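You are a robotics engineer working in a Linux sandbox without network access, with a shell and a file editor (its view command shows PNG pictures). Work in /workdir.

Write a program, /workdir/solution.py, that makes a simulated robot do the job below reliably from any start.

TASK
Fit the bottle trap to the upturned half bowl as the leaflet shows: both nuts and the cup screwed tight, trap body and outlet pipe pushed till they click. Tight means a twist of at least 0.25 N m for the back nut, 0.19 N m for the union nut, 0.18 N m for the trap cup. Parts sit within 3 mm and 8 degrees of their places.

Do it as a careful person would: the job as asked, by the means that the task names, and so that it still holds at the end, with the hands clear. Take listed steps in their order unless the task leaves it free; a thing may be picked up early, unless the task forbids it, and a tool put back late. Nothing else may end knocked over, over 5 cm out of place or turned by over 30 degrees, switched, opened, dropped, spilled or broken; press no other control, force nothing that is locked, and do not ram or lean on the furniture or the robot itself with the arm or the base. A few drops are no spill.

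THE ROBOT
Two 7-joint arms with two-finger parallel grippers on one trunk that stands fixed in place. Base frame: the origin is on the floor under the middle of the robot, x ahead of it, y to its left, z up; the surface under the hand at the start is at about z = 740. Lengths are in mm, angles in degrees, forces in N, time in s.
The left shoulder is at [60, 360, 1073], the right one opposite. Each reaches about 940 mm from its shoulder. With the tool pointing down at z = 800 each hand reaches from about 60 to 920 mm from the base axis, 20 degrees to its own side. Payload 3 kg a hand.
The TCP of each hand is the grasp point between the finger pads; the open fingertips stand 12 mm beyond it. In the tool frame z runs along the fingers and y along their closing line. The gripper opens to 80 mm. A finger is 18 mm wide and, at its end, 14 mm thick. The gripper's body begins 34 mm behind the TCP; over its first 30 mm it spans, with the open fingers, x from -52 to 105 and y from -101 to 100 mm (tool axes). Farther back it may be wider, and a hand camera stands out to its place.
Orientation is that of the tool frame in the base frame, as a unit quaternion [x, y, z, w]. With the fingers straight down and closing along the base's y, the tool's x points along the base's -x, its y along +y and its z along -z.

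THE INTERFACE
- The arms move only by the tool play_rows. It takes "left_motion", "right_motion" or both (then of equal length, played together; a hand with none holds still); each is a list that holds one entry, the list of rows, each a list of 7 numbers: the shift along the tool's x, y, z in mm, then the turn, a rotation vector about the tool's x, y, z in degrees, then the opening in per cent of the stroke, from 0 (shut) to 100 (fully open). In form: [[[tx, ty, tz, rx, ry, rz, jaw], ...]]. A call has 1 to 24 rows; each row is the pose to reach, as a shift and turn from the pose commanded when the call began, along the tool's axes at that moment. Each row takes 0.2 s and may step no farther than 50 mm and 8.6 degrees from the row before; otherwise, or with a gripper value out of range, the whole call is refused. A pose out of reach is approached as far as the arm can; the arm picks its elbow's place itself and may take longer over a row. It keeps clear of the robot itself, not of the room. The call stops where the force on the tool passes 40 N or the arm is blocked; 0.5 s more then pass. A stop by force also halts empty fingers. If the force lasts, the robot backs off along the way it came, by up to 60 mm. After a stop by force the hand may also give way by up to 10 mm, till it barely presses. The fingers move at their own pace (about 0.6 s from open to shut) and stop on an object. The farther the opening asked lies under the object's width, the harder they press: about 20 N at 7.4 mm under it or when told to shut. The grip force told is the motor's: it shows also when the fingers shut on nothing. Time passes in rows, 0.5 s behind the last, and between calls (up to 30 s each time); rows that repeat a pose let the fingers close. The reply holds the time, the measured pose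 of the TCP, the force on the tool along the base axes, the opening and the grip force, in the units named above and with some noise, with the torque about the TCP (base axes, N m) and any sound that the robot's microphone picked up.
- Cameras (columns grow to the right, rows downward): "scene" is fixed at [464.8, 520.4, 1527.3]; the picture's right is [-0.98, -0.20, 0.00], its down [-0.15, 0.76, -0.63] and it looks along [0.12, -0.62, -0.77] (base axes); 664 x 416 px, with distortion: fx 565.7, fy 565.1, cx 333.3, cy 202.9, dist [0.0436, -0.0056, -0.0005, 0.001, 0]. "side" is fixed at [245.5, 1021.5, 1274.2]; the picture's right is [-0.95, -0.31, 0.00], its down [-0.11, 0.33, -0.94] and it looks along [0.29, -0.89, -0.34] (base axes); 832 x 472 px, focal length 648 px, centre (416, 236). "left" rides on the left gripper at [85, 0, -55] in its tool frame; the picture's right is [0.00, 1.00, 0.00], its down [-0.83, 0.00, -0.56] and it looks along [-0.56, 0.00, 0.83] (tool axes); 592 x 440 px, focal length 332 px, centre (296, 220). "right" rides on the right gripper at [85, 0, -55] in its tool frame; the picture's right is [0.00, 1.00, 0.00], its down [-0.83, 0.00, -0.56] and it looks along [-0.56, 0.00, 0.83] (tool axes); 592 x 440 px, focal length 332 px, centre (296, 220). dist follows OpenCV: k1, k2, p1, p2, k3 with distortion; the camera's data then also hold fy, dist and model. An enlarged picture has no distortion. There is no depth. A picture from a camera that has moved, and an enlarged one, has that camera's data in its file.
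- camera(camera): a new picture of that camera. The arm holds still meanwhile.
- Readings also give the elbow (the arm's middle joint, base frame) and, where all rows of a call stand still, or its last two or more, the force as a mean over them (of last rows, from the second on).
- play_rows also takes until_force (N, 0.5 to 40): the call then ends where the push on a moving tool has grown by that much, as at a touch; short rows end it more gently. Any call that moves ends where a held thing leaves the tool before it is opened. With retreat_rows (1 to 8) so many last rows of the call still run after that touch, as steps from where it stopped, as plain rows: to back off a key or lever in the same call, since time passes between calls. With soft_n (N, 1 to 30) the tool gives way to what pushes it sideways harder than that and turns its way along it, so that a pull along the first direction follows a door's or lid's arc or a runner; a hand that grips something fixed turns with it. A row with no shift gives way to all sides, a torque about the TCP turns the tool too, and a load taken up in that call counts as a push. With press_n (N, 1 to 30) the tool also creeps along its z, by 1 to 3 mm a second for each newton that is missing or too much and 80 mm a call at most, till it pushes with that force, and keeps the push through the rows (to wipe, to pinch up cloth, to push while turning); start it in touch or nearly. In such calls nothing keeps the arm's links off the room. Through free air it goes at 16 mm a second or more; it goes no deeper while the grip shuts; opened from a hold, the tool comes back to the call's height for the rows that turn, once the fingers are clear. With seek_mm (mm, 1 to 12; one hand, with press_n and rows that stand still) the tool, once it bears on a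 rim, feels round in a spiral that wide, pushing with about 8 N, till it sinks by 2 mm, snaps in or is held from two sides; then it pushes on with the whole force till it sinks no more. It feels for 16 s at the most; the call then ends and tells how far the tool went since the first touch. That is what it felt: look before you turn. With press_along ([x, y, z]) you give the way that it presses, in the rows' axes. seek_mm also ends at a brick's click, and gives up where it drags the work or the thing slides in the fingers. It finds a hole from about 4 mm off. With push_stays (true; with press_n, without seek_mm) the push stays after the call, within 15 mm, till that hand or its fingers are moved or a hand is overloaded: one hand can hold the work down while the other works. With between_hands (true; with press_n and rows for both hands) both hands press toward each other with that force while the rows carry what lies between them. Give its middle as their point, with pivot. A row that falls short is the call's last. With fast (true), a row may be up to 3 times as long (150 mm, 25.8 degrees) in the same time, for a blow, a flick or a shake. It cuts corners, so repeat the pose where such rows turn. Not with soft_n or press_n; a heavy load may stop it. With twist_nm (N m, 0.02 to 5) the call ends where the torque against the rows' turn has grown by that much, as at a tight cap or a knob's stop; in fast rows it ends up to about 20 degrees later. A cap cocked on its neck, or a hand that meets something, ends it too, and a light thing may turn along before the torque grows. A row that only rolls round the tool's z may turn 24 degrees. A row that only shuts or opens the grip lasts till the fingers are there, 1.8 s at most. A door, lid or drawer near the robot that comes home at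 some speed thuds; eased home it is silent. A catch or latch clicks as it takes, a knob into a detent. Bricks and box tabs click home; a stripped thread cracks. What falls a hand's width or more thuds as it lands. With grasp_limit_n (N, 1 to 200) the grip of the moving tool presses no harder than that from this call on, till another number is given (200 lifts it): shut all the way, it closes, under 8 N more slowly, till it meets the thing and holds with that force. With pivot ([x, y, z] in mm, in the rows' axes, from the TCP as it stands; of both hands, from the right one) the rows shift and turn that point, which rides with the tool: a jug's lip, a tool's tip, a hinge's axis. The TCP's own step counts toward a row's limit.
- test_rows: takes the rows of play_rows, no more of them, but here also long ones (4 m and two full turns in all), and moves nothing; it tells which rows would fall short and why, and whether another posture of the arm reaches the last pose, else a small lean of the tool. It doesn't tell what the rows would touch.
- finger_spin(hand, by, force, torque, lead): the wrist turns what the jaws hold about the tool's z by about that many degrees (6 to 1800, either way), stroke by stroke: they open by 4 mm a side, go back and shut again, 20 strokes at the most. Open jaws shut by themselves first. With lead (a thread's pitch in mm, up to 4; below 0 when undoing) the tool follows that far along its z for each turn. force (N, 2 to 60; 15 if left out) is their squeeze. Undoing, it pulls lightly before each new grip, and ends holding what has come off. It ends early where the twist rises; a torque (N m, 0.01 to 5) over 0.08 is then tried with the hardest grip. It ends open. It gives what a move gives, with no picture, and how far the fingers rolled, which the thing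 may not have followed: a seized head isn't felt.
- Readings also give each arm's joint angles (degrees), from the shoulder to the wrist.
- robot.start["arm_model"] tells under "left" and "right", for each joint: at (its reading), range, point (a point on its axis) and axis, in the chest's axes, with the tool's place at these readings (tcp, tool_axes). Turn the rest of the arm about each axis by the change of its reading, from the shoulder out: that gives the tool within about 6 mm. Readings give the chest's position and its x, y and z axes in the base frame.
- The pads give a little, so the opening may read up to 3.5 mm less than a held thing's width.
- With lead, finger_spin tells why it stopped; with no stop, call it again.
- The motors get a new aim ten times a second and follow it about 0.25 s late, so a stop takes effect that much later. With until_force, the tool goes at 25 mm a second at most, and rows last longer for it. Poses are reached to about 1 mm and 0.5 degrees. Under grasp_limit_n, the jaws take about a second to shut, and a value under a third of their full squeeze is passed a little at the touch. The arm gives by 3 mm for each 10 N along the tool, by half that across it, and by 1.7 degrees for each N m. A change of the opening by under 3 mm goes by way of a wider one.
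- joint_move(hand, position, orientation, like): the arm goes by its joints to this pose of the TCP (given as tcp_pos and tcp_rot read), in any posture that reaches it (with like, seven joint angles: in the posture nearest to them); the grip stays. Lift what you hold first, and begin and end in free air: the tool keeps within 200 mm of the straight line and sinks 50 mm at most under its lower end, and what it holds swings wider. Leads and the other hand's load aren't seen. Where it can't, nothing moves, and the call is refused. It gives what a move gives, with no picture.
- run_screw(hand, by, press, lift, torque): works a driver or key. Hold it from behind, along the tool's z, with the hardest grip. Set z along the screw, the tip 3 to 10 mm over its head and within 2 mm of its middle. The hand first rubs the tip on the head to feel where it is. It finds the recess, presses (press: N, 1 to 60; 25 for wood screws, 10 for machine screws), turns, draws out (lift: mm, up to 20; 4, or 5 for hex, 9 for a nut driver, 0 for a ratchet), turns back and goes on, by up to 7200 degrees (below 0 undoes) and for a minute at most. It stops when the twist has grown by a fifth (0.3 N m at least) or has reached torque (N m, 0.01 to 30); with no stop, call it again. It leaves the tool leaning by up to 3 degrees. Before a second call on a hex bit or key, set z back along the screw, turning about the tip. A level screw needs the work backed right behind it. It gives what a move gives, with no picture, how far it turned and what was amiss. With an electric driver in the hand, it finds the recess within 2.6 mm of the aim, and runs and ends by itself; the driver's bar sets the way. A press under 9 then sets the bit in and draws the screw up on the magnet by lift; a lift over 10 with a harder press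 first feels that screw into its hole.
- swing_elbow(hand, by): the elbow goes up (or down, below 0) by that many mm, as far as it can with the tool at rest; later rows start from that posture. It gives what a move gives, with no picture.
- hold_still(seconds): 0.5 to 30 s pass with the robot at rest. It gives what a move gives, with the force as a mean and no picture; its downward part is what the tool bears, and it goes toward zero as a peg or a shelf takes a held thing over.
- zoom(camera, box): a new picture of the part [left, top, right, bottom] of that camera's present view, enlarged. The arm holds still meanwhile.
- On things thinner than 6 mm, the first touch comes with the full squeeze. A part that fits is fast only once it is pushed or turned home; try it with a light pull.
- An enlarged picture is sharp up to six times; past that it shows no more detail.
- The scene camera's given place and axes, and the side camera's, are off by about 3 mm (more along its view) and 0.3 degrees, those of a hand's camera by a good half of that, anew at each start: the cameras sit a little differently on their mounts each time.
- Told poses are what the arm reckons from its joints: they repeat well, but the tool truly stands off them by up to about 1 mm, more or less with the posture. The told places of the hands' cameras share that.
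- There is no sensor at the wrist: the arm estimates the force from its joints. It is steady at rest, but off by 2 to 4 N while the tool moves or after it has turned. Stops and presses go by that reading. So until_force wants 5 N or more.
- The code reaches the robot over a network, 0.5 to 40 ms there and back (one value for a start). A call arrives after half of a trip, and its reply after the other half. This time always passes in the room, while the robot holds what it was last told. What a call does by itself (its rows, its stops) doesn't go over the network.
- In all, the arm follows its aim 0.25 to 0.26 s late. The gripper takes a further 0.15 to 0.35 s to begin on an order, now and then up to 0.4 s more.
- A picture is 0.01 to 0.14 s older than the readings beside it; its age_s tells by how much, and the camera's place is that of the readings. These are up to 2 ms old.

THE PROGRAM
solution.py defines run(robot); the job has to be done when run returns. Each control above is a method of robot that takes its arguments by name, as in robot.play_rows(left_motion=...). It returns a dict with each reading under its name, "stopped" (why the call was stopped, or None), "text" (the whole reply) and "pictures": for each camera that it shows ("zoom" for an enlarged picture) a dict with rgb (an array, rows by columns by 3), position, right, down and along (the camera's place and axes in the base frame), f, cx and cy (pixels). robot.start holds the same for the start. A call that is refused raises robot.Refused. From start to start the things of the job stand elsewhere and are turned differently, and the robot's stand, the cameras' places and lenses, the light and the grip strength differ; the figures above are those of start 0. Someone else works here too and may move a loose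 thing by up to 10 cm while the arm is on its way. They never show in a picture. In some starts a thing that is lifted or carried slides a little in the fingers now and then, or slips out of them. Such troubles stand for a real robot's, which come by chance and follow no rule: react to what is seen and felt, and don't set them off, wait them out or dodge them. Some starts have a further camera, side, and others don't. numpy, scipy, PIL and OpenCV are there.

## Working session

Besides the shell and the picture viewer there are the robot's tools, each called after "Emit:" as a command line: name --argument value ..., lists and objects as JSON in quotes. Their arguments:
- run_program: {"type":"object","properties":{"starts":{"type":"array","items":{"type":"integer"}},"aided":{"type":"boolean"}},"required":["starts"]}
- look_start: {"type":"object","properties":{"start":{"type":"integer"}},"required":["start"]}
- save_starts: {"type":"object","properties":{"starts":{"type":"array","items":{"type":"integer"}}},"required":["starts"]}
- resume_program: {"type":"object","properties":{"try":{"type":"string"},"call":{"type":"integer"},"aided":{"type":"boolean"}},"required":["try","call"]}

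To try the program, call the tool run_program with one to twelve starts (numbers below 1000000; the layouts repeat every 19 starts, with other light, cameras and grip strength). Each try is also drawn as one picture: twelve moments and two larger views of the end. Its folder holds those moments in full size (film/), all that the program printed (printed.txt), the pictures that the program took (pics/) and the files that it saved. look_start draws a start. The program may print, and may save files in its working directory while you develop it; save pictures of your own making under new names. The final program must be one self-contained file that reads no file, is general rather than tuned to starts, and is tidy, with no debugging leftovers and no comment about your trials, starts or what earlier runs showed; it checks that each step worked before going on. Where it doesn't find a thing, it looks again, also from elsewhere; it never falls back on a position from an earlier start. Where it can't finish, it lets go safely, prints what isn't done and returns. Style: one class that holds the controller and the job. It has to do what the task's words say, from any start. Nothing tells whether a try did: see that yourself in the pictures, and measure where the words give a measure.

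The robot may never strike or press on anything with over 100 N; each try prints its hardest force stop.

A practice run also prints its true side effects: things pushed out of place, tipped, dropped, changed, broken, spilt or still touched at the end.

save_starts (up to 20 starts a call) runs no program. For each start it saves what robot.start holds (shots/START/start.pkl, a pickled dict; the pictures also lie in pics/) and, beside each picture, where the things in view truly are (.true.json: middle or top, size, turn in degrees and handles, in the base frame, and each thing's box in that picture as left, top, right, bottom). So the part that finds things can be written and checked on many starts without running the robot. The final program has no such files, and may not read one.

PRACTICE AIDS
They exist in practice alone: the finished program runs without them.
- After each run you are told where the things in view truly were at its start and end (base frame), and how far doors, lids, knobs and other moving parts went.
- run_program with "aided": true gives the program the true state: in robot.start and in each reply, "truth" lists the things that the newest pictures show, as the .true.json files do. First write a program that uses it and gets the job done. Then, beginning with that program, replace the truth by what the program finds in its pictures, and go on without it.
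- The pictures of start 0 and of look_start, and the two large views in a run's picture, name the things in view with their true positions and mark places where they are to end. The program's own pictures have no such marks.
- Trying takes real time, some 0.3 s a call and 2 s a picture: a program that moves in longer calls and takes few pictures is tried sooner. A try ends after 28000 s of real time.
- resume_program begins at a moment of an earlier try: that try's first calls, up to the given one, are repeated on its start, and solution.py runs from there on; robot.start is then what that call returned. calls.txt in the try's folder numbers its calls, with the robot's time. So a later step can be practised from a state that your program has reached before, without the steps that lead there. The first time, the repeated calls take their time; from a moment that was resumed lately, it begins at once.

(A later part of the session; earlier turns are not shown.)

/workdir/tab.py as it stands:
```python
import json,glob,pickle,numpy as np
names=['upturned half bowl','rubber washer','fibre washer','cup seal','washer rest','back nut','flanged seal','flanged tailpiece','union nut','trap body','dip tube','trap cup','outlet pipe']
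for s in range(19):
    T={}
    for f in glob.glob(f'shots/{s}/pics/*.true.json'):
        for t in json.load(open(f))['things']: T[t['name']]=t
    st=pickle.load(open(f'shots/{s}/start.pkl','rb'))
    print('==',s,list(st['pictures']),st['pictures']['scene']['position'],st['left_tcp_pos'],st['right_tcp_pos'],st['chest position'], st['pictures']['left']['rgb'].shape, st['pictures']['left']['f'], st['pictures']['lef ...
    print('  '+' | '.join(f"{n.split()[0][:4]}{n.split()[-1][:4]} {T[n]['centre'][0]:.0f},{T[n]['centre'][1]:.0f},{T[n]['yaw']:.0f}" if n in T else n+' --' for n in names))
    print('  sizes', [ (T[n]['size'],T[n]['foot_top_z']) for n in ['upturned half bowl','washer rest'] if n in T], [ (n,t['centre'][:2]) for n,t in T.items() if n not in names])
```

```bash
cd /workdir; cat dev/kin.py; cat dev/run7.py; cat dev/run6.py; cat dev/mont.py; python tab.py | head -60
```

```text
import numpy as np, pickle
from scipy.spatial.transform import Rotation as Rot
np.set_printoptions(suppress=True,precision=1,linewidth=200)
DOWN = np.diag([-1.0, 1.0, -1.0]); UP=np.array([0,0,1.])
def turn(axis,a): return Rot.from_euler(axis,a,degrees=True).as_matrix()
def tool(yaw,lean=0): return turn('z',yaw)@turn('y',lean)@DOWN
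class Arm:
    def __init__(s,start,h):
        m=start['arm_model'][h]; c=np.array(start['chest position']); A=np.array(start['chest axes']).T
        s.at=np.array(m['at']); s.lim=np.array(m['range']); s.axis=np.array(m['axis'])@A.T; s.axis/=np.linalg.norm(s.axis,axis=1,keepdims=True)
        s.point=c+np.array(m['point'])@A.T; s.tcp=c+A@m['tcp']; s.R=A@np.array(m['tool_axes']).T
    def fk(s,q):
        rs=Rot.from_rotvec(s.axis*np.radians(q-s.at)[:,None]).as_matrix()
        R=np.eye(3); t=np.zeros(3); P=np.zeros((7,3)); Ax=np.zeros((7,3))
        for i in range(7):
            P[i]=R@s.point[i]+t; Ax[i]=R@s.axis[i]; R=R@rs[i]; t=P[i]-R@s.point[i]
        return R@s.tcp+t,R@s.R,P,Ax
    def ik(s,p,R,q,n=60,pull=None):
        q=np.array(q,float)
        for k in range(n):
            x,Q,P,Ax=s.fk(q); e=np.r_[(p-x)/300,Rot.from_matrix(R@Q.T).as_rotvec()]
            J=np.r_[np.cross(Ax,x-P).T/300,Ax.T]
            Ji=J.T@np.linalg.inv(J@J.T+1e-4*np.eye(6)); d=Ji@e
            if pull is not None and k<n-10: d+=(np.eye(7)-Ji@J)@np.radians(pull(q))
            d*=min(1,.3/(abs(d).max()+1e-9))
            q=np.clip(q+np.degrees(d),*s.lim.T)
            if pull is None and abs(e).max()<1e-4: break
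        x,Q,P,Ax=s.fk(q)
        return q,np.linalg.norm(p-x)+np.degrees(Rot.from_matrix(R@Q.T).magnitude())
def where(s,robot,n):
    for cam in ('right','left','scene','side'):
        robot.camera(camera=cam); r=robot.hold_still(seconds=.5)
        for t in r['truth']:
            if t['name']==n: return np.r_[t['centre'][:2],t['foot_top_z'][0]],t['yaw']
def run(robot):
    s=P(robot); I=np.eye(3); h='right'
    s.mount['right']=np.array([-1.129,-0.956,0.833,-0.027,-0.015,0.006]); s.mount['left']=np.array([2.974,-1.896,-1.285,-0.055,-0.128,-0.122])
    W=np.array([601.38,-70.9]); az=28
    def pose(phi,z,back=0,lean=60):
        R=tool(180+az+phi,lean); return np.array([W[0],W[1],z])-R[:,2]*(3+back),R
    z=851; a=-22
    for k,d in enumerate([65,20,12]):
        a0=-25 if k==0 else -60
        s.play(h,[pose(b,z) for b in np.linspace(a,a0,11)[1:]]+[pose(a0,z)],jaw=85)
        s.play(h,[pose(a0,z)]*3,jaw=0); s.rep(h,'shut')
        q,Q=s.tcp(h); al=[float(x) for x in Q.T@-UP]
        n=10 if k==0 else 5
        s.play(h,[pose(a0,z)]*3+[pose(b,z) for i,b in enumerate(np.linspace(a0,a0-d,n)[1:])],press_n=8,press_along=al); s.rep(h,f'fwd{k}')
        q,Q=s.tcp(h); a=np.degrees(np.arctan2(Q[1,2],Q[0,2]))-az
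        s.play(h,[(q,Q)]*2,jaw=85)
    s.move(h,*pose(a,z,70),step=20); s.move(h,s.tcp(h)[0]+UP*100); s.move(h,R=tool(95)); print(s.last['right_joint angles'])
    s.safe=930
    n='trap body'; s.move(h,[616,-260,960]); c,yaw=where(s,robot,n); rot=turn('z',yaw); by=where(s,robot,'upturned half bowl'); print(c,yaw,by)
    s.pick(h,n,c-24*rot[:,0],rot,yaw+180,45,57)
    R=tool(by[1]+180)
    g,t=s.aim(h,n,'flanged tailpiece',np.r_[by[0][:2],848],I,62,R)
    s.move(h,g-UP*8,R,step=2,until_force=7); s.rep(h,'on'); s.truth(n)
    s.move(h,g-UP*40,R,step=2,until_force=7); s.rep(h,'on'); s.truth(n)
    for k in range(5):
        p,_=s.tcp(h); s.move(h,p-UP*2,R,hold=2); s.rep(h,'push'); s.truth(n)
        if s.last[h+'_force'][2]>24: break
    s.away(h,57,70); s.truth(n,'upturned half bowl')
    B,byaw=where(s,robot,n); rot=turn('z',byaw); B=B-24*rot[:,0]; print('B',B,byaw)
    for yaw in (90,0):
        s.move(h,B+UP*150+turn('z',yaw)[:,0]*50,tool(yaw),hold=2); s.locate(n,s.look(h,[B+UP*40,B+UP*75],50),B,rot,[3,3,3,0,0,3])
def rel(s,robot):
    v=s.look('right',[[601.4,-70.9,910]],24)
    r=fit([(0,[(16,0),(19,0),(19,5.2),(18.2,6),(16,6)])],[v],np.array([601.4,-70.9,904.4]),np.eye(3),[3,3,2,0,0,0])
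    robot.camera(camera='scene'); q=robot.hold_still(seconds=.5); T={t['name']:t for t in q['truth']}
    b=T.get('upturned half bowl')
    print('     tail',r['pos'],round(r['score'],2),'bowl',b['yaw'],[(n,T[n]['centre'][2],T[n]['foot_top_z'],(T[n]['yaw']-b['yaw'])%360) for n in ('union nut','flanged tailpiece','flanged seal') if n in T])
def run(robot):
    s=P(robot); I=np.eye(3); h='right'
    s.mount['right']=np.array([-1.129,-0.956,0.833,-0.027,-0.015,0.006])
    W=np.array([601.38,-70.9]); az=28
    def pose(phi,z,back=0,lean=60):
        R=tool(180+az+phi,lean); return np.array([W[0],W[1],z])-R[:,2]*(3+back),R
    z=851; a=-22
    for k,d in enumerate([50,60,25,25,25,25,25,25,-30,45,-30,45]):
        a0=-30 if d>40 else -50 if d>0 else -80
        s.play(h,[pose(b,z) for b in np.linspace(a,a0,11)[1:]]+[pose(a0,z)],jaw=85)
        s.play(h,[pose(a0,z)]*3,jaw=0); T0=s.last['right_wrist_torque'][2]
        q,Q=s.tcp(h); al=[float(x) for x in Q.T@-UP]
        n=int(abs(d)/7.6)+2
        s.play(h,[pose(a0,z)]*3+[pose(b,z) for i,b in enumerate(np.linspace(a0,a0-d,n)[1:])],press_n=8,press_along=al); s.rep(h,f'fwd{k} {d} dT {s.last["right_wrist_torque"][2]-T0:.2f}')
        q,Q=s.tcp(h); a=np.degrees(np.arctan2(Q[1,2],Q[0,2]))-az
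        s.play(h,[(q,Q)]*2,jaw=85); rel(s,robot)
import sys
from PIL import Image, ImageDraw
def mont(files,cols,out,scale=1.0,label=True):
    ims=[Image.open(f).convert('RGB') if isinstance(f,str) else f for f in files]
    w=int(max(i.width for i in ims)*scale); h=int(max(i.height for i in ims)*scale)
    rows=(len(ims)+cols-1)//cols
    M=Image.new('RGB',(w*cols,h*rows))
    for k,(i,f) in enumerate(zip(ims,files)):
        i=i.resize((int(i.width*scale),int(i.height*scale)),Image.LANCZOS)
        if label and isinstance(f,str): ImageDraw.Draw(i).text((3,3),'/'.join(f.split('/')[-3:]).replace('/pics','')[-40:],fill=(255,255,0))
        M.paste(i,((k%cols)*w,(k//cols)*h))
    M.save(out)
if __name__=='__main__':
    mont(sys.argv[4:],int(sys.argv[2]),sys.argv[1],float(sys.argv[3]))
== 0 ['scene', 'right', 'left', 'side'] [ 464.8  520.4 1527.3] [570.1, 149.3, 1101.1] [633.4, -295.7, 1051.8] [0.1, -0.0, 1073.1] (440, 592, 3) 332.3 None
  uptubowl 602,-73,-88 | rubbwash 631,103,-98 | fibrwash 720,91,-98 | cupseal 809,79,-98 | washer rest -- | backnut 530,151,-100 | flanseal 521,73,-90 | flantail 801,-96,15 | unionut 806,-232,-10 | trapbody 616,-279,-85 | diptube 421,-309,-123 | trapcup 523,-264,-5 | outlpipe 426,-233,-80
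  sizes [([174.0, 274.0, 106.0], [740.0, 846.0])] [('sump seal', [555.0, -405.0]), ('flat screen', [695.0, -405.0]), ('seal rest', [555.0, -405.0]), ('blue filter cartridge', [595.0, 262.0])]
== 1 ['scene', 'right', 'left', 'side'] [-112.4  821.  1575.4] [502.6, 257.6, 1113.5] [502.2, -179.4, 1119.5] [0.0, 0.1, 1073.0] (440, 592, 3) 332.3 None
  uptubowl 640,61,-80 | rubbwash 541,254,-92 | fibrwash 631,251,-92 | cupseal 721,247,-92 | washrest 631,251,-92 | backnut 424,151,3 | flanseal 464,250,71 | flantail 781,-104,-83 | unionut 784,-187,-35 | trapbody 621,-200,179 | diptube 650,-120,122 | trapcup 472,-219,-70 | outlpipe 433,-11,15
  sizes [([174.0, 274.0, 106.0], [740.0, 846.0]), ([34.0, 236.0, 9.0], [740.0, 749.0])] [('blue filter cartridge', [595.0, 362.0]), ('fine filter', [457.0, -305.0]), ('white filter cartridge', [685.0, 362.0])]
== 2 ['scene', 'right', 'left', 'side'] [ 368.4 -755.7 1358.1] [588.4, 279.8, 1031.7] [507.1, -211.3, 1034.7] [0.1, 0.1, 1073.0] (440, 592, 3) 332.3 None
  uptubowl 660,-15,-90 | rubbwash 580,205,-92 | fibrwash 670,202,-92 | cupseal 760,199,-92 | washer rest -- | backnut 486,175,30 | flanseal 470,-46,144 | flantail 467,-216,-106 | unionut 796,-222,109 | trapbody 619,-153,-5 | diptube 513,-282,82 | trapcup 604,-262,-105 | outlpipe 755,125,111
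  sizes [([174.0, 274.0, 106.0], [740.0, 846.0])] [('blue filter cartridge', [645.0, 312.0]), ('outlet elbow', [620.0, 392.0]), ('white filter cartridge', [735.0, 312.0]), ('fine filter', [507.0, -355.0])]
== 3 ['scene', 'right', 'left', 'side'] [ 169.3 -969.5 1634.9] [507.4, 249.0, 1115.1] [637.2, -219.8, 1064.0] [-0.1, -0.2, 1072.9] (440, 592, 3) 332.3 None
  uptubowl 610,-15,-90 | rubbwash 609,144,-92 | fibrwash 699,142,-92 | cupseal 789,139,-92 | washer rest -- | backnut 463,146,165 | flanseal 407,-19,151 | flantail 803,3,-108 | unionut 775,-199,-101 | trapbody 650,-195,-100 | diptube 525,-257,74 | trapcup 545,-161,29 | outlpipe 406,-248,-96
  sizes [([174.0, 274.0, 106.0], [740.0, 846.0])] [('blue filter cartridge', [595.0, 312.0]), ('sump seal', [555.0, -355.0]), ('flat screen', [695.0, -355.0]), ('seal rest', [555.0, -355.0])]
== 4 ['scene', 'right', 'left', 'side'] [ 219.  -693.3 1505.8] [620.7, 180.4, 1110.2] [522.5, -196.2, 1130.0] [-0.0, 0.1, 1073.0] (440, 592, 3) 332.3 None
  uptubowl 621,-41,-85 | rubbwash 601,135,-91 | fibrwash 691,134,-91 | cupseal 781,132,-91 | washrest 691,134,-91 | backnut 484,138,37 | flanseal 419,23,109 | flantail 750,-177,0 | unionut 683,-289,140 | trapbody 449,-220,86 | diptube 581,-215,106 | trapcup 565,-309,-20 | outlpipe 435,-320,155
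  sizes [([174.0, 274.0, 106.0], [740.0, 846.0]), ([34.0, 236.0, 9.0], [740.0, 749.0])] [('blue filter cartridge', [595.0, 262.0]), ('white filter cartridge', [685.0, 262.0]), ('black filter cartridge', [775.0, 262.0])]
== 5 ['scene', 'right', 'left', 'side'] [ 958.4 -889.2 1753.5] [533.4, 144.4, 1040.8] [456.6, -246.5, 1043.2] [0.0, -0.0, 1072.9] (440, 592, 3) 332.3 None
  uptubowl 667,-83,-89 | rubbwash 573,146,-92 | fibrwash 663,142,-92 | cupseal 753,139,-92 | washrest 663,142,-92 | backnut 470,132,75 | flanseal 666,55,17 | flantail 753,-220,77 | unionut 815,-318,-1 | trapbody 649,-283,-87 | diptube 462,23,43 | trapcup 469,-117,-173 | outlpipe 444,-265,-150
  sizes [([174.0, 274.0, 106.0], [740.0, 846.0]), ([34.0, 236.0, 9.0], [740.0, 749.0])] [('blue filter cartridge', [595.0, 262.0]), ('fine filter', [457.0, -405.0]), ('white filter cartridge', [685.0, 262.0])]
== 6 ['scene', 'right', 'left', 'side'] [  107.9 -1362.3  1843.8] [524.7, 225.1, 1063.4] [505.7, -284.2, 1107.4] [-0.1, 0.0, 1073.0] (440, 592, 3) 332.3 None
  uptubowl 681,-23,-87 | rubbwash 634,203,-88 | fibrwash 724,205,-88 | cupseal 814,208,-88 | washer rest -- | backnut 543,189,-74 | flanseal 499,-7,176 | flantail 781,-158,-3 | unionut 866,-279,-114 | trapbody 676,-212,-80 | diptube 572,113,-105 | trapcup 526,-267,-129 | outlpipe 492,-145,156
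  sizes [([174.0, 274.0, 106.0], [740.0, 846.0])] [('blue filter cartridge', [645.0, 312.0]), ('fine filter', [507.0, -355.0]), ('outlet elbow', [620.0, 393.0]), ('white filter cartridge', [735.0, 312.0])]
== 7 ['scene', 'right', 'left', 'side'] [ 296.3 -756.7 1400.6] [616.9, 151.5, 1044.4] [607.0, -294.4, 1108.0] [0.1, 0.1, 1073.0] (440, 592, 3) 332.3 None
  uptubowl 685,-23,-91 | rubbwash 599,157,-92 | fibrwash 689,154,-92 | cupseal 778,150,-92 | washrest 689,154,-92 | backnut 504,113,-92 | flanseal 461,-141,-161 | flantail 788,-201,-60 | unionut 780,-314,-88 | trapbody 686,-208,-112 | diptube 502,-29,117 | trapcup 558,-308,-118 | outlpipe 545,-171,-145
  sizes [([174.0, 274.0, 106.0], [740.0, 846.0]), ([34.0, 236.0, 9.0], [740.0, 749.0])] [('blue filter cartridge', [645.0, 262.0]), ('white filter cartridge', [735.0, 262.0]), ('outlet elbow', [620.0, 343.0])]
== 8 ['scene', 'right', 'left', 'side'] [ 877.9  507.  1547.3] [498.2, 154.7, 1112.9] [584.9, -374.0, 1058.6] [-0.0, 0.1, 1073.2] (440, 592, 3) 332.3 None
  uptubowl 662,-63,-89 | rubbwash 562,143,-106 | fibrwash 648,118,-106 | cupseal 735,94,-106 | washer rest -- | backnut 466,44,-12 | flanseal 468,-93,113 | flantail 852,-217,-56 | unionut 865,-330,-91 | trapbody 714,-280,-70 | diptube 629,-242,-179 | trapcup 570,-310,98 | outlpipe 561,-206,-58
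  sizes [([174.0, 274.0, 106.0], [740.0, 846.0])] [('fine filter', [507.0, -405.0]), ('sump seal', [605.0, -405.0]), ('seal rest', [605.0, -405.0]), ('blue nozzle', [587.0, -515.0])]
== 9 ['scene', 'right', 'left', 'side'] [ 177.2 -904.  1648.5] [550.9, 248.2, 1076.0] [669.2, -192.6, 1090.0] [-0.0, -0.0, 1073.2] (440, 592, 3) 332.3 None
  uptubowl 631,-26,-93 | rubbwash 557,209,-90 | fibrwash 647,209,-90 | cupseal 737,209,-90 | washrest 647,209,-90 | backnut 462,123,-111 | flanseal 643,130,-173 | flantail 739,-160,80 | unionut 833,-259,-41 | trapbody 635,-189,-90 | diptube 548,-165,-98 | trapcup 527,-278,94 | outlpipe 459,-192,153
  sizes [([174.0, 274.0, 106.0], [740.0, 846.0]), ([34.0, 236.0, 9.0], [740.0, 749.0])] [('blue filter cartridge', [595.0, 312.0]), ('white filter cartridge', [685.0, 312.0]), ('outlet elbow', [570.0, 393.0])]
== 10 ['scene', 'right', 'left', 'side'] [ 799.3  581.5 1580.9] [518.8, 279.8, 1089.8] [507.4, -184.5, 1102.6] [0.1, -0.0, 1073.2] (440, 592, 3) 332.3 None
  uptubowl 650,61,-81 | rubbwash 661,254,-89 | fibrwash 751,255,-89 | cupseal 841,256,-89 | washer rest -- | backnut 428,155,64 | flanseal 452,-36,57 | flantail 751,-95,-165 | unionut 759,-212,-89 | trapbody 644,-176,-83 | diptube 422,39,-60 | trapcup 511,-177,140 | outlpipe 426,-196,-172
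  sizes [([174.0, 274.0, 106.0], [740.0, 846.0])] [('blue filter cartridge', [595.0, 362.0]), ('fine filter', [457.0, -305.0]), ('white filter cartridge', [685.0, 362.0]), ('outlet elbow', [570.0, 443.0])]
== 11 ['scene', 'right', 'left', 'side'] [ 174.6  572.6 1434.7] [554.8, 245.4, 1121.9] [612.0, -282.6, 1110.6] [0.1, -0.0, 1072.9] (440, 592, 3) 332.3 None
  uptubowl 635,-24,86 | rubbwash 551,140,-87 | fibrwash 641,144,-87 | cupseal 730,148,-87 | washer rest -- | backnut 418,139,-139 | flanseal 439,-73,62 | flantail 734,-171,-98 | unionut 742,-267,-93 | trapbody 621,-207,173 | diptube 441,-171,64 | trapcup 475,-266,-22 | outlpipe 571,-315,59
  sizes [([174.0, 274.0, 106.0], [740.0, 846.0])] [('blue filter cartridge', [595.0, 262.0]), ('white filter cartridge', [685.0, 262.0]), ('outlet elbow', [570.0, 342.0]), ('sump seal', [555.0, -405.0])]
== 12 ['scene', 'right', 'left', 'side'] [ 956.   358.7 1563.4] [515.9, 206.0, 1130.4] [586.1, -325.2, 1034.6] [0.1, 0.0, 1073.0] (440, 592, 3) 332.3 None
  uptubowl 648,-41,-80 | rubbwash 539,155,-88 | fibrwash 629,157,-88 | cupseal 719,160,-88 | washer rest -- | backnut 396,120,-86 | flanseal 418,-18,-112 | flantail 738,-199,64 | unionut 750,-306,-83 | trapbody 635,-261,-95 | diptube 544,-206,-64 | trapcup 506,-305,-66 | outlpipe 460,-123,164
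  sizes [([174.0, 274.0, 106.0], [740.0, 846.0])] [('sump seal', [555.0, -405.0]), ('seal rest', [555.0, -405.0]), ('fine filter', [457.0, -405.0]), ('flat screen', [695.0, -405.0])]
== 13 ['scene', 'right', 'left', 'side'] [ 163.4 -596.6 1395.6] [475.9, 270.4, 1047.3] [582.1, -225.2, 1087.8] [-0.1, -0.1, 1073.0] (440, 592, 3) 332.3 None
  uptubowl 638,49,-93 | rubbwash 525,225,-83 | fibrwash 614,235,-83 | cupseal 703,246,-83 | washrest 614,235,-83 | backnut 429,249,-25 | flanseal 441,155,-177 | flantail 770,-130,154 | unionut 430,-206,-58 | trapbody 675,-122,71 | diptube 451,69,-53 | trapcup 460,-119,3 | outlpipe 533,-182,-3
  sizes [([174.0, 274.0, 106.0], [740.0, 846.0]), ([34.0, 236.0, 9.0], [740.0, 749.0])] [('blue filter cartridge', [595.0, 362.0]), ('outlet elbow', [570.0, 443.0]), ('sump seal', [555.0, -305.0])]
== 14 ['scene', 'right', 'left', 'side'] [ 383.1  497.7 1400. ] [407.0, 49.7, 1084.3] [490.0, -342.8, 1060.7] [-0.0, -0.1, 1072.9] (440, 592, 3) 332.3 None
  uptubowl 723,-170,-89 | rubbwash 654,42,-89 | fibrwash 744,43,-89 | cupseal 834,45,-89 | washer rest -- | backnut 544,62,-24 | flanseal 539,-28,103 | flantail 864,-337,-78 | unionut 553,-332,-124 | trapbody 762,-368,-77 | diptube 716,-32,-144 | trapcup 550,-435,98 | outlpipe 534,-142,26
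  sizes [([174.0, 274.0, 106.0], [740.0, 846.0])] [('fine filter', [557.0, -505.0]), ('sump seal', [655.0, -505.0]), ('seal rest', [655.0, -505.0]), ('blue filter cartridge', [695.0, 162.0])]
== 15 ['scene', 'right', 'left', 'side'] [ 341.3 -774.4 1443.6] [670.3, 184.9, 1038.9] [558.2, -331.5, 1031.1] [-0.0, 0.2, 1072.8] (440, 592, 3) 332.3 None
  uptubowl 622,-165,-92 | rubbwash 540,48,-88 | fibrwash 630,51,-88 | cupseal 720,55,-88 | washer rest -- | backnut 440,-12,-180 | flanseal 542,-28,-104 | flantail 750,-305,-79 | unionut 748,-382,-92 | trapbody 646,-357,-97 | diptube 557,-395,-165 | trapcup 458,-393,86 | outlpipe 442,-278,102
  sizes [([174.0, 274.0, 106.0], [740.0, 846.0])] [('white filter cartridge', [685.0, 162.0]), ('blue filter cartridge', [595.0, 162.0]), ('black filter cartridge', [775.0, 162.0]), ('end stopper', [655.0, 230.0])]
== 16 ['scene', 'right', 'left', 'side'] [ 742.4 -492.8 1602.7] [543.8, 321.8, 1118.6] [517.3, -153.0, 1084.5] [-0.1, 0.0, 1072.9] (440, 592, 3) 332.3 None
  uptubowl 610,-15,-90 | rubbwash 580,200,-89 | fibrwash 670,202,-89 | cupseal 760,203,-89 | washer rest -- | backnut 441,149,93 | flanseal 735,118,113 | flantail 734,-165,-88 | unionut 727,-247,-91 | trapbody 654,-176,-91 | diptube 419,-32,-26 | trapcup 515,-251,87 | outlpipe 564,-154,89
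  sizes [([174.0, 274.0, 106.0], [740.0, 846.0])] [('blue filter cartridge', [595.0, 312.0]), ('outlet elbow', [570.0, 392.0]), ('white filter cartridge', [685.0, 312.0]), ('fine filter', [457.0, -355.0])]
== 17 ['scene', 'right', 'left', 'side'] [ 223.5 -812.5 1666.2] [560.6, 320.3, 1074.5] [581.2, -208.6, 1130.1] [-0.1, -0.1, 1073.0] (440, 592, 3) 332.3 None
  uptubowl 660,35,-90 | rubbwash 586,239,-86 | fibrwash 676,246,-86 | cupseal 765,252,-86 | washrest 676,246,-86 | backnut 481,192,31 | flanseal 670,172,85 | flantail 735,-121,-86 | unionut 803,-203,149 | trapbody 636,-175,-92 | diptube 507,-116,41 | trapcup 511,-219,-26 | outlpipe 482,7,-166
  sizes [([174.0, 274.0, 106.0], [740.0, 846.0]), ([34.0, 236.0, 9.0], [740.0, 749.0])] [('blue filter cartridge', [645.0, 362.0]), ('outlet elbow', [620.0, 443.0]), ('white filter cartridge', [735.0, 362.0])]
== 18 ['scene', 'right', 'left', 'side'] [ 712.7 -682.  1603.4] [616.4, 187.6, 1093.9] [567.0, -395.9, 1068.2] [0.1, 0.1, 1073.0] (440, 592, 3) 332.3 None
  uptubowl 751,-108,-89 | rubbwash 613,69,-96 | fibrwash 703,59,-96 | cupseal 792,50,-96 | washer rest -- | backnut 541,-31,6 | flanseal 537,-254,78 | flantail 852,-267,-180 | unionut 848,-357,-77 | trapbody 744,-277,-96 | diptube 569,-183,-136 | trapcup 638,-372,-89 | outlpipe 563,-382,-103
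  sizes [([174.0, 274.0, 106.0], [740.0, 846.0])] [('fine filter', [557.0, -455.0]), ('blue filter cartridge', [695.0, 212.0]), ('sump seal', [655.0, -455.0]), ('seal rest', [655.0, -455.0])]
```

View /workdir/start0/pics/000_scene.png

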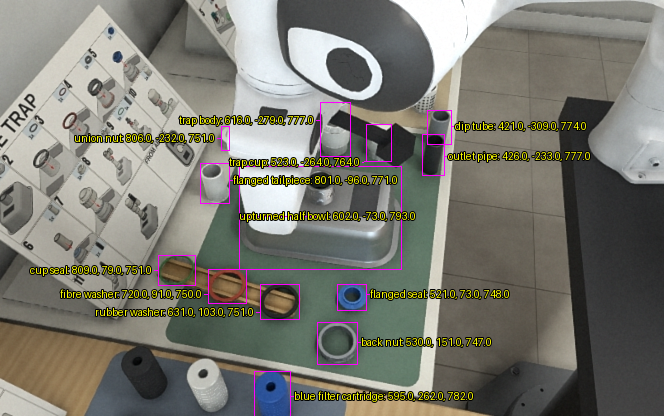

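```bash
cd /workdir; ls start0/pics shots/0/pics runs/020_start0 runs/020_start0/pics | head -80; cat runs/020_start0/printed.txt | cut -c1-260; python dev/mont.py dev/v.png 2 1.0 shots/0/pics/*right.png shots/0/pics/*left.png shots/6/pics/*right.png shots/6/pics/*left.png
```

```text
runs/020_start0:
calls.txt
film
film.png
pics
printed.txt
solution.py

runs/020_start0/pics:
144_scene.json
144_scene.png
148_scene.json
148_scene.png
151_scene.json
151_scene.png
154_scene.json
154_scene.png
157_scene.json
157_scene.png
160_scene.json
160_scene.png
163_scene.json
163_scene.png
166_scene.json
166_scene.png
169_scene.json
169_scene.png
172_scene.json
172_scene.png
175_scene.json
175_scene.png

shots/0/pics:
000_left.json
000_left.png
000_left.true.json
000_right.json
000_right.png
000_right.true.json
000_scene.json
000_scene.png
000_scene.true.json
000_side.json
000_side.png
000_side.true.json

start0/pics:
000_left.json
000_left.png
000_right.json
000_right.png
000_scene.json
000_scene.png
000_side.json
000_side.png
start | hand 0 z 834.8 T -0.07 stop None | bowl -89.0 [('back nut', 825.0, [818.0, 832.0], -13.0), ('fibre washer', 816.0, [815.0, 818.0], -2.0), ('rubber washer', 812.0, [810.0, 815.0], -1.0)] []
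backed 150 | hand 150 z 835.7 T 0.24 stop None | bowl -89.0 [('back nut', 826.0, [819.0, 833.0], 137.0), ('fibre washer', 816.0, [815.0, 818.0], -2.0), ('rubber washer', 812.0, [810.0, 815.0], -1.0)] []
continuous 285 | hand -89 z 833.9 T -0.12 stop stopped in row 19 (left hand): the torque grew by  | bowl -98.0 [('back nut', 825.0, [818.0, 832.0], -24.0), ('fibre washer', 816.0, [815.0, 818.0], -1.0), ('rubber washer', 812.0, [810.0, 815.0], -1.0)] []
backed 150 | hand 60 z 834.6 T 0.03 stop None | bowl -94.0 [('back nut', 826.0, [819.0, 833.0], 97.0), ('fibre washer', 816.0, [815.0, 818.0], -2.0), ('rubber washer', 812.0, [810.0, 815.0], -1.0)] []
20 held | hand 41 z 834.4 T -0.09 stop None | bowl -94.0 [('back nut', 826.0, [818.0, 833.0], 78.0), ('fibre washer', 816.0, [815.0, 818.0], -2.0), ('rubber washer', 812.0, [810.0, 815.0], -1.0)] []
20 held | hand 21 z 834.4 T 0.03 stop None | bowl -94.0 [('back nut', 825.0, [818.0, 832.0], 58.0), ('fibre washer', 816.0, [815.0, 818.0], -2.0), ('rubber washer', 812.0, [810.0, 815.0], -1.0)] []
20 held | hand 1 z 834.2 T -0.15 stop None | bowl -94.0 [('back nut', 825.0, [818.0, 832.0], 38.0), ('fibre washer', 816.0, [815.0, 818.0], -2.0), ('rubber washer', 812.0, [810.0, 815.0], -1.0)] []
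20 held | hand -19 z 834.1 T -0.05 stop None | bowl -94.0 [('back nut', 825.0, [818.0, 832.0], 18.0), ('fibre washer', 816.0, [815.0, 818.0], -2.0), ('rubber washer', 812.0, [810.0, 815.0], -2.0)] []
20 held | hand -39 z 834.1 T -0.04 stop None | bowl -94.0 [('back nut', 825.0, [818.0, 832.0], -2.0), ('fibre washer', 816.0, [815.0, 818.0], -2.0), ('rubber washer', 812.0, [810.0, 815.0], -1.0)] []
20 held | hand -58 z 833.8 T 0.47 stop None | bowl -94.0 [('back nut', 825.0, [818.0, 832.0], -21.0), ('fibre washer', 816.0, [815.0, 818.0], -2.0), ('rubber washer', 812.0, [810.0, 815.0], -2.0)] []
backed 130 | hand 71 z 834.7 T 0.06 stop None | bowl -94.0 [('back nut', 826.0, [819.0, 833.0], 107.0), ('fibre washer', 816.0, [815.0, 818.0], -2.0), ('rubber washer', 812.0, [810.0, 815.0], -1.0)] []
Traceback (most recent call last):
  File "solution.py", line 301, in run
    jaw(88); go(0); jaw(0); go(-20,7,press_n=8); rel('20 regrip')
             ~~^^^
  File "solution.py", line 290, in go
    s.play(h,[(p,turn('z',a0)@R0)]*(2 if kw else 0)+[(p,turn('z',b)@R0) for b in np.linspace(a0,a,n+1)[1:]],**kw)
    ~~~~~~^^^^^^^^^^^^^^^^^^^^^^^^^^^^^^^^^^^^^^^^^^^^^^^^^^^^^^^^^^^^^^^^^^^^^^^^^^^^^^^^^^^^^^^^^^^^^^^^^^^^^^^
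  File "solution.py", line 206, in play
    s.last=s.r.play_rows(**{h+'_motion':[rows]},**kw)
           ~~~~~~~~~~~~~^^^^^^^^^^^^^^^^^^^^^^^^^^^^^
Refused: row 1 steps farther than a row can; nothing moved
```

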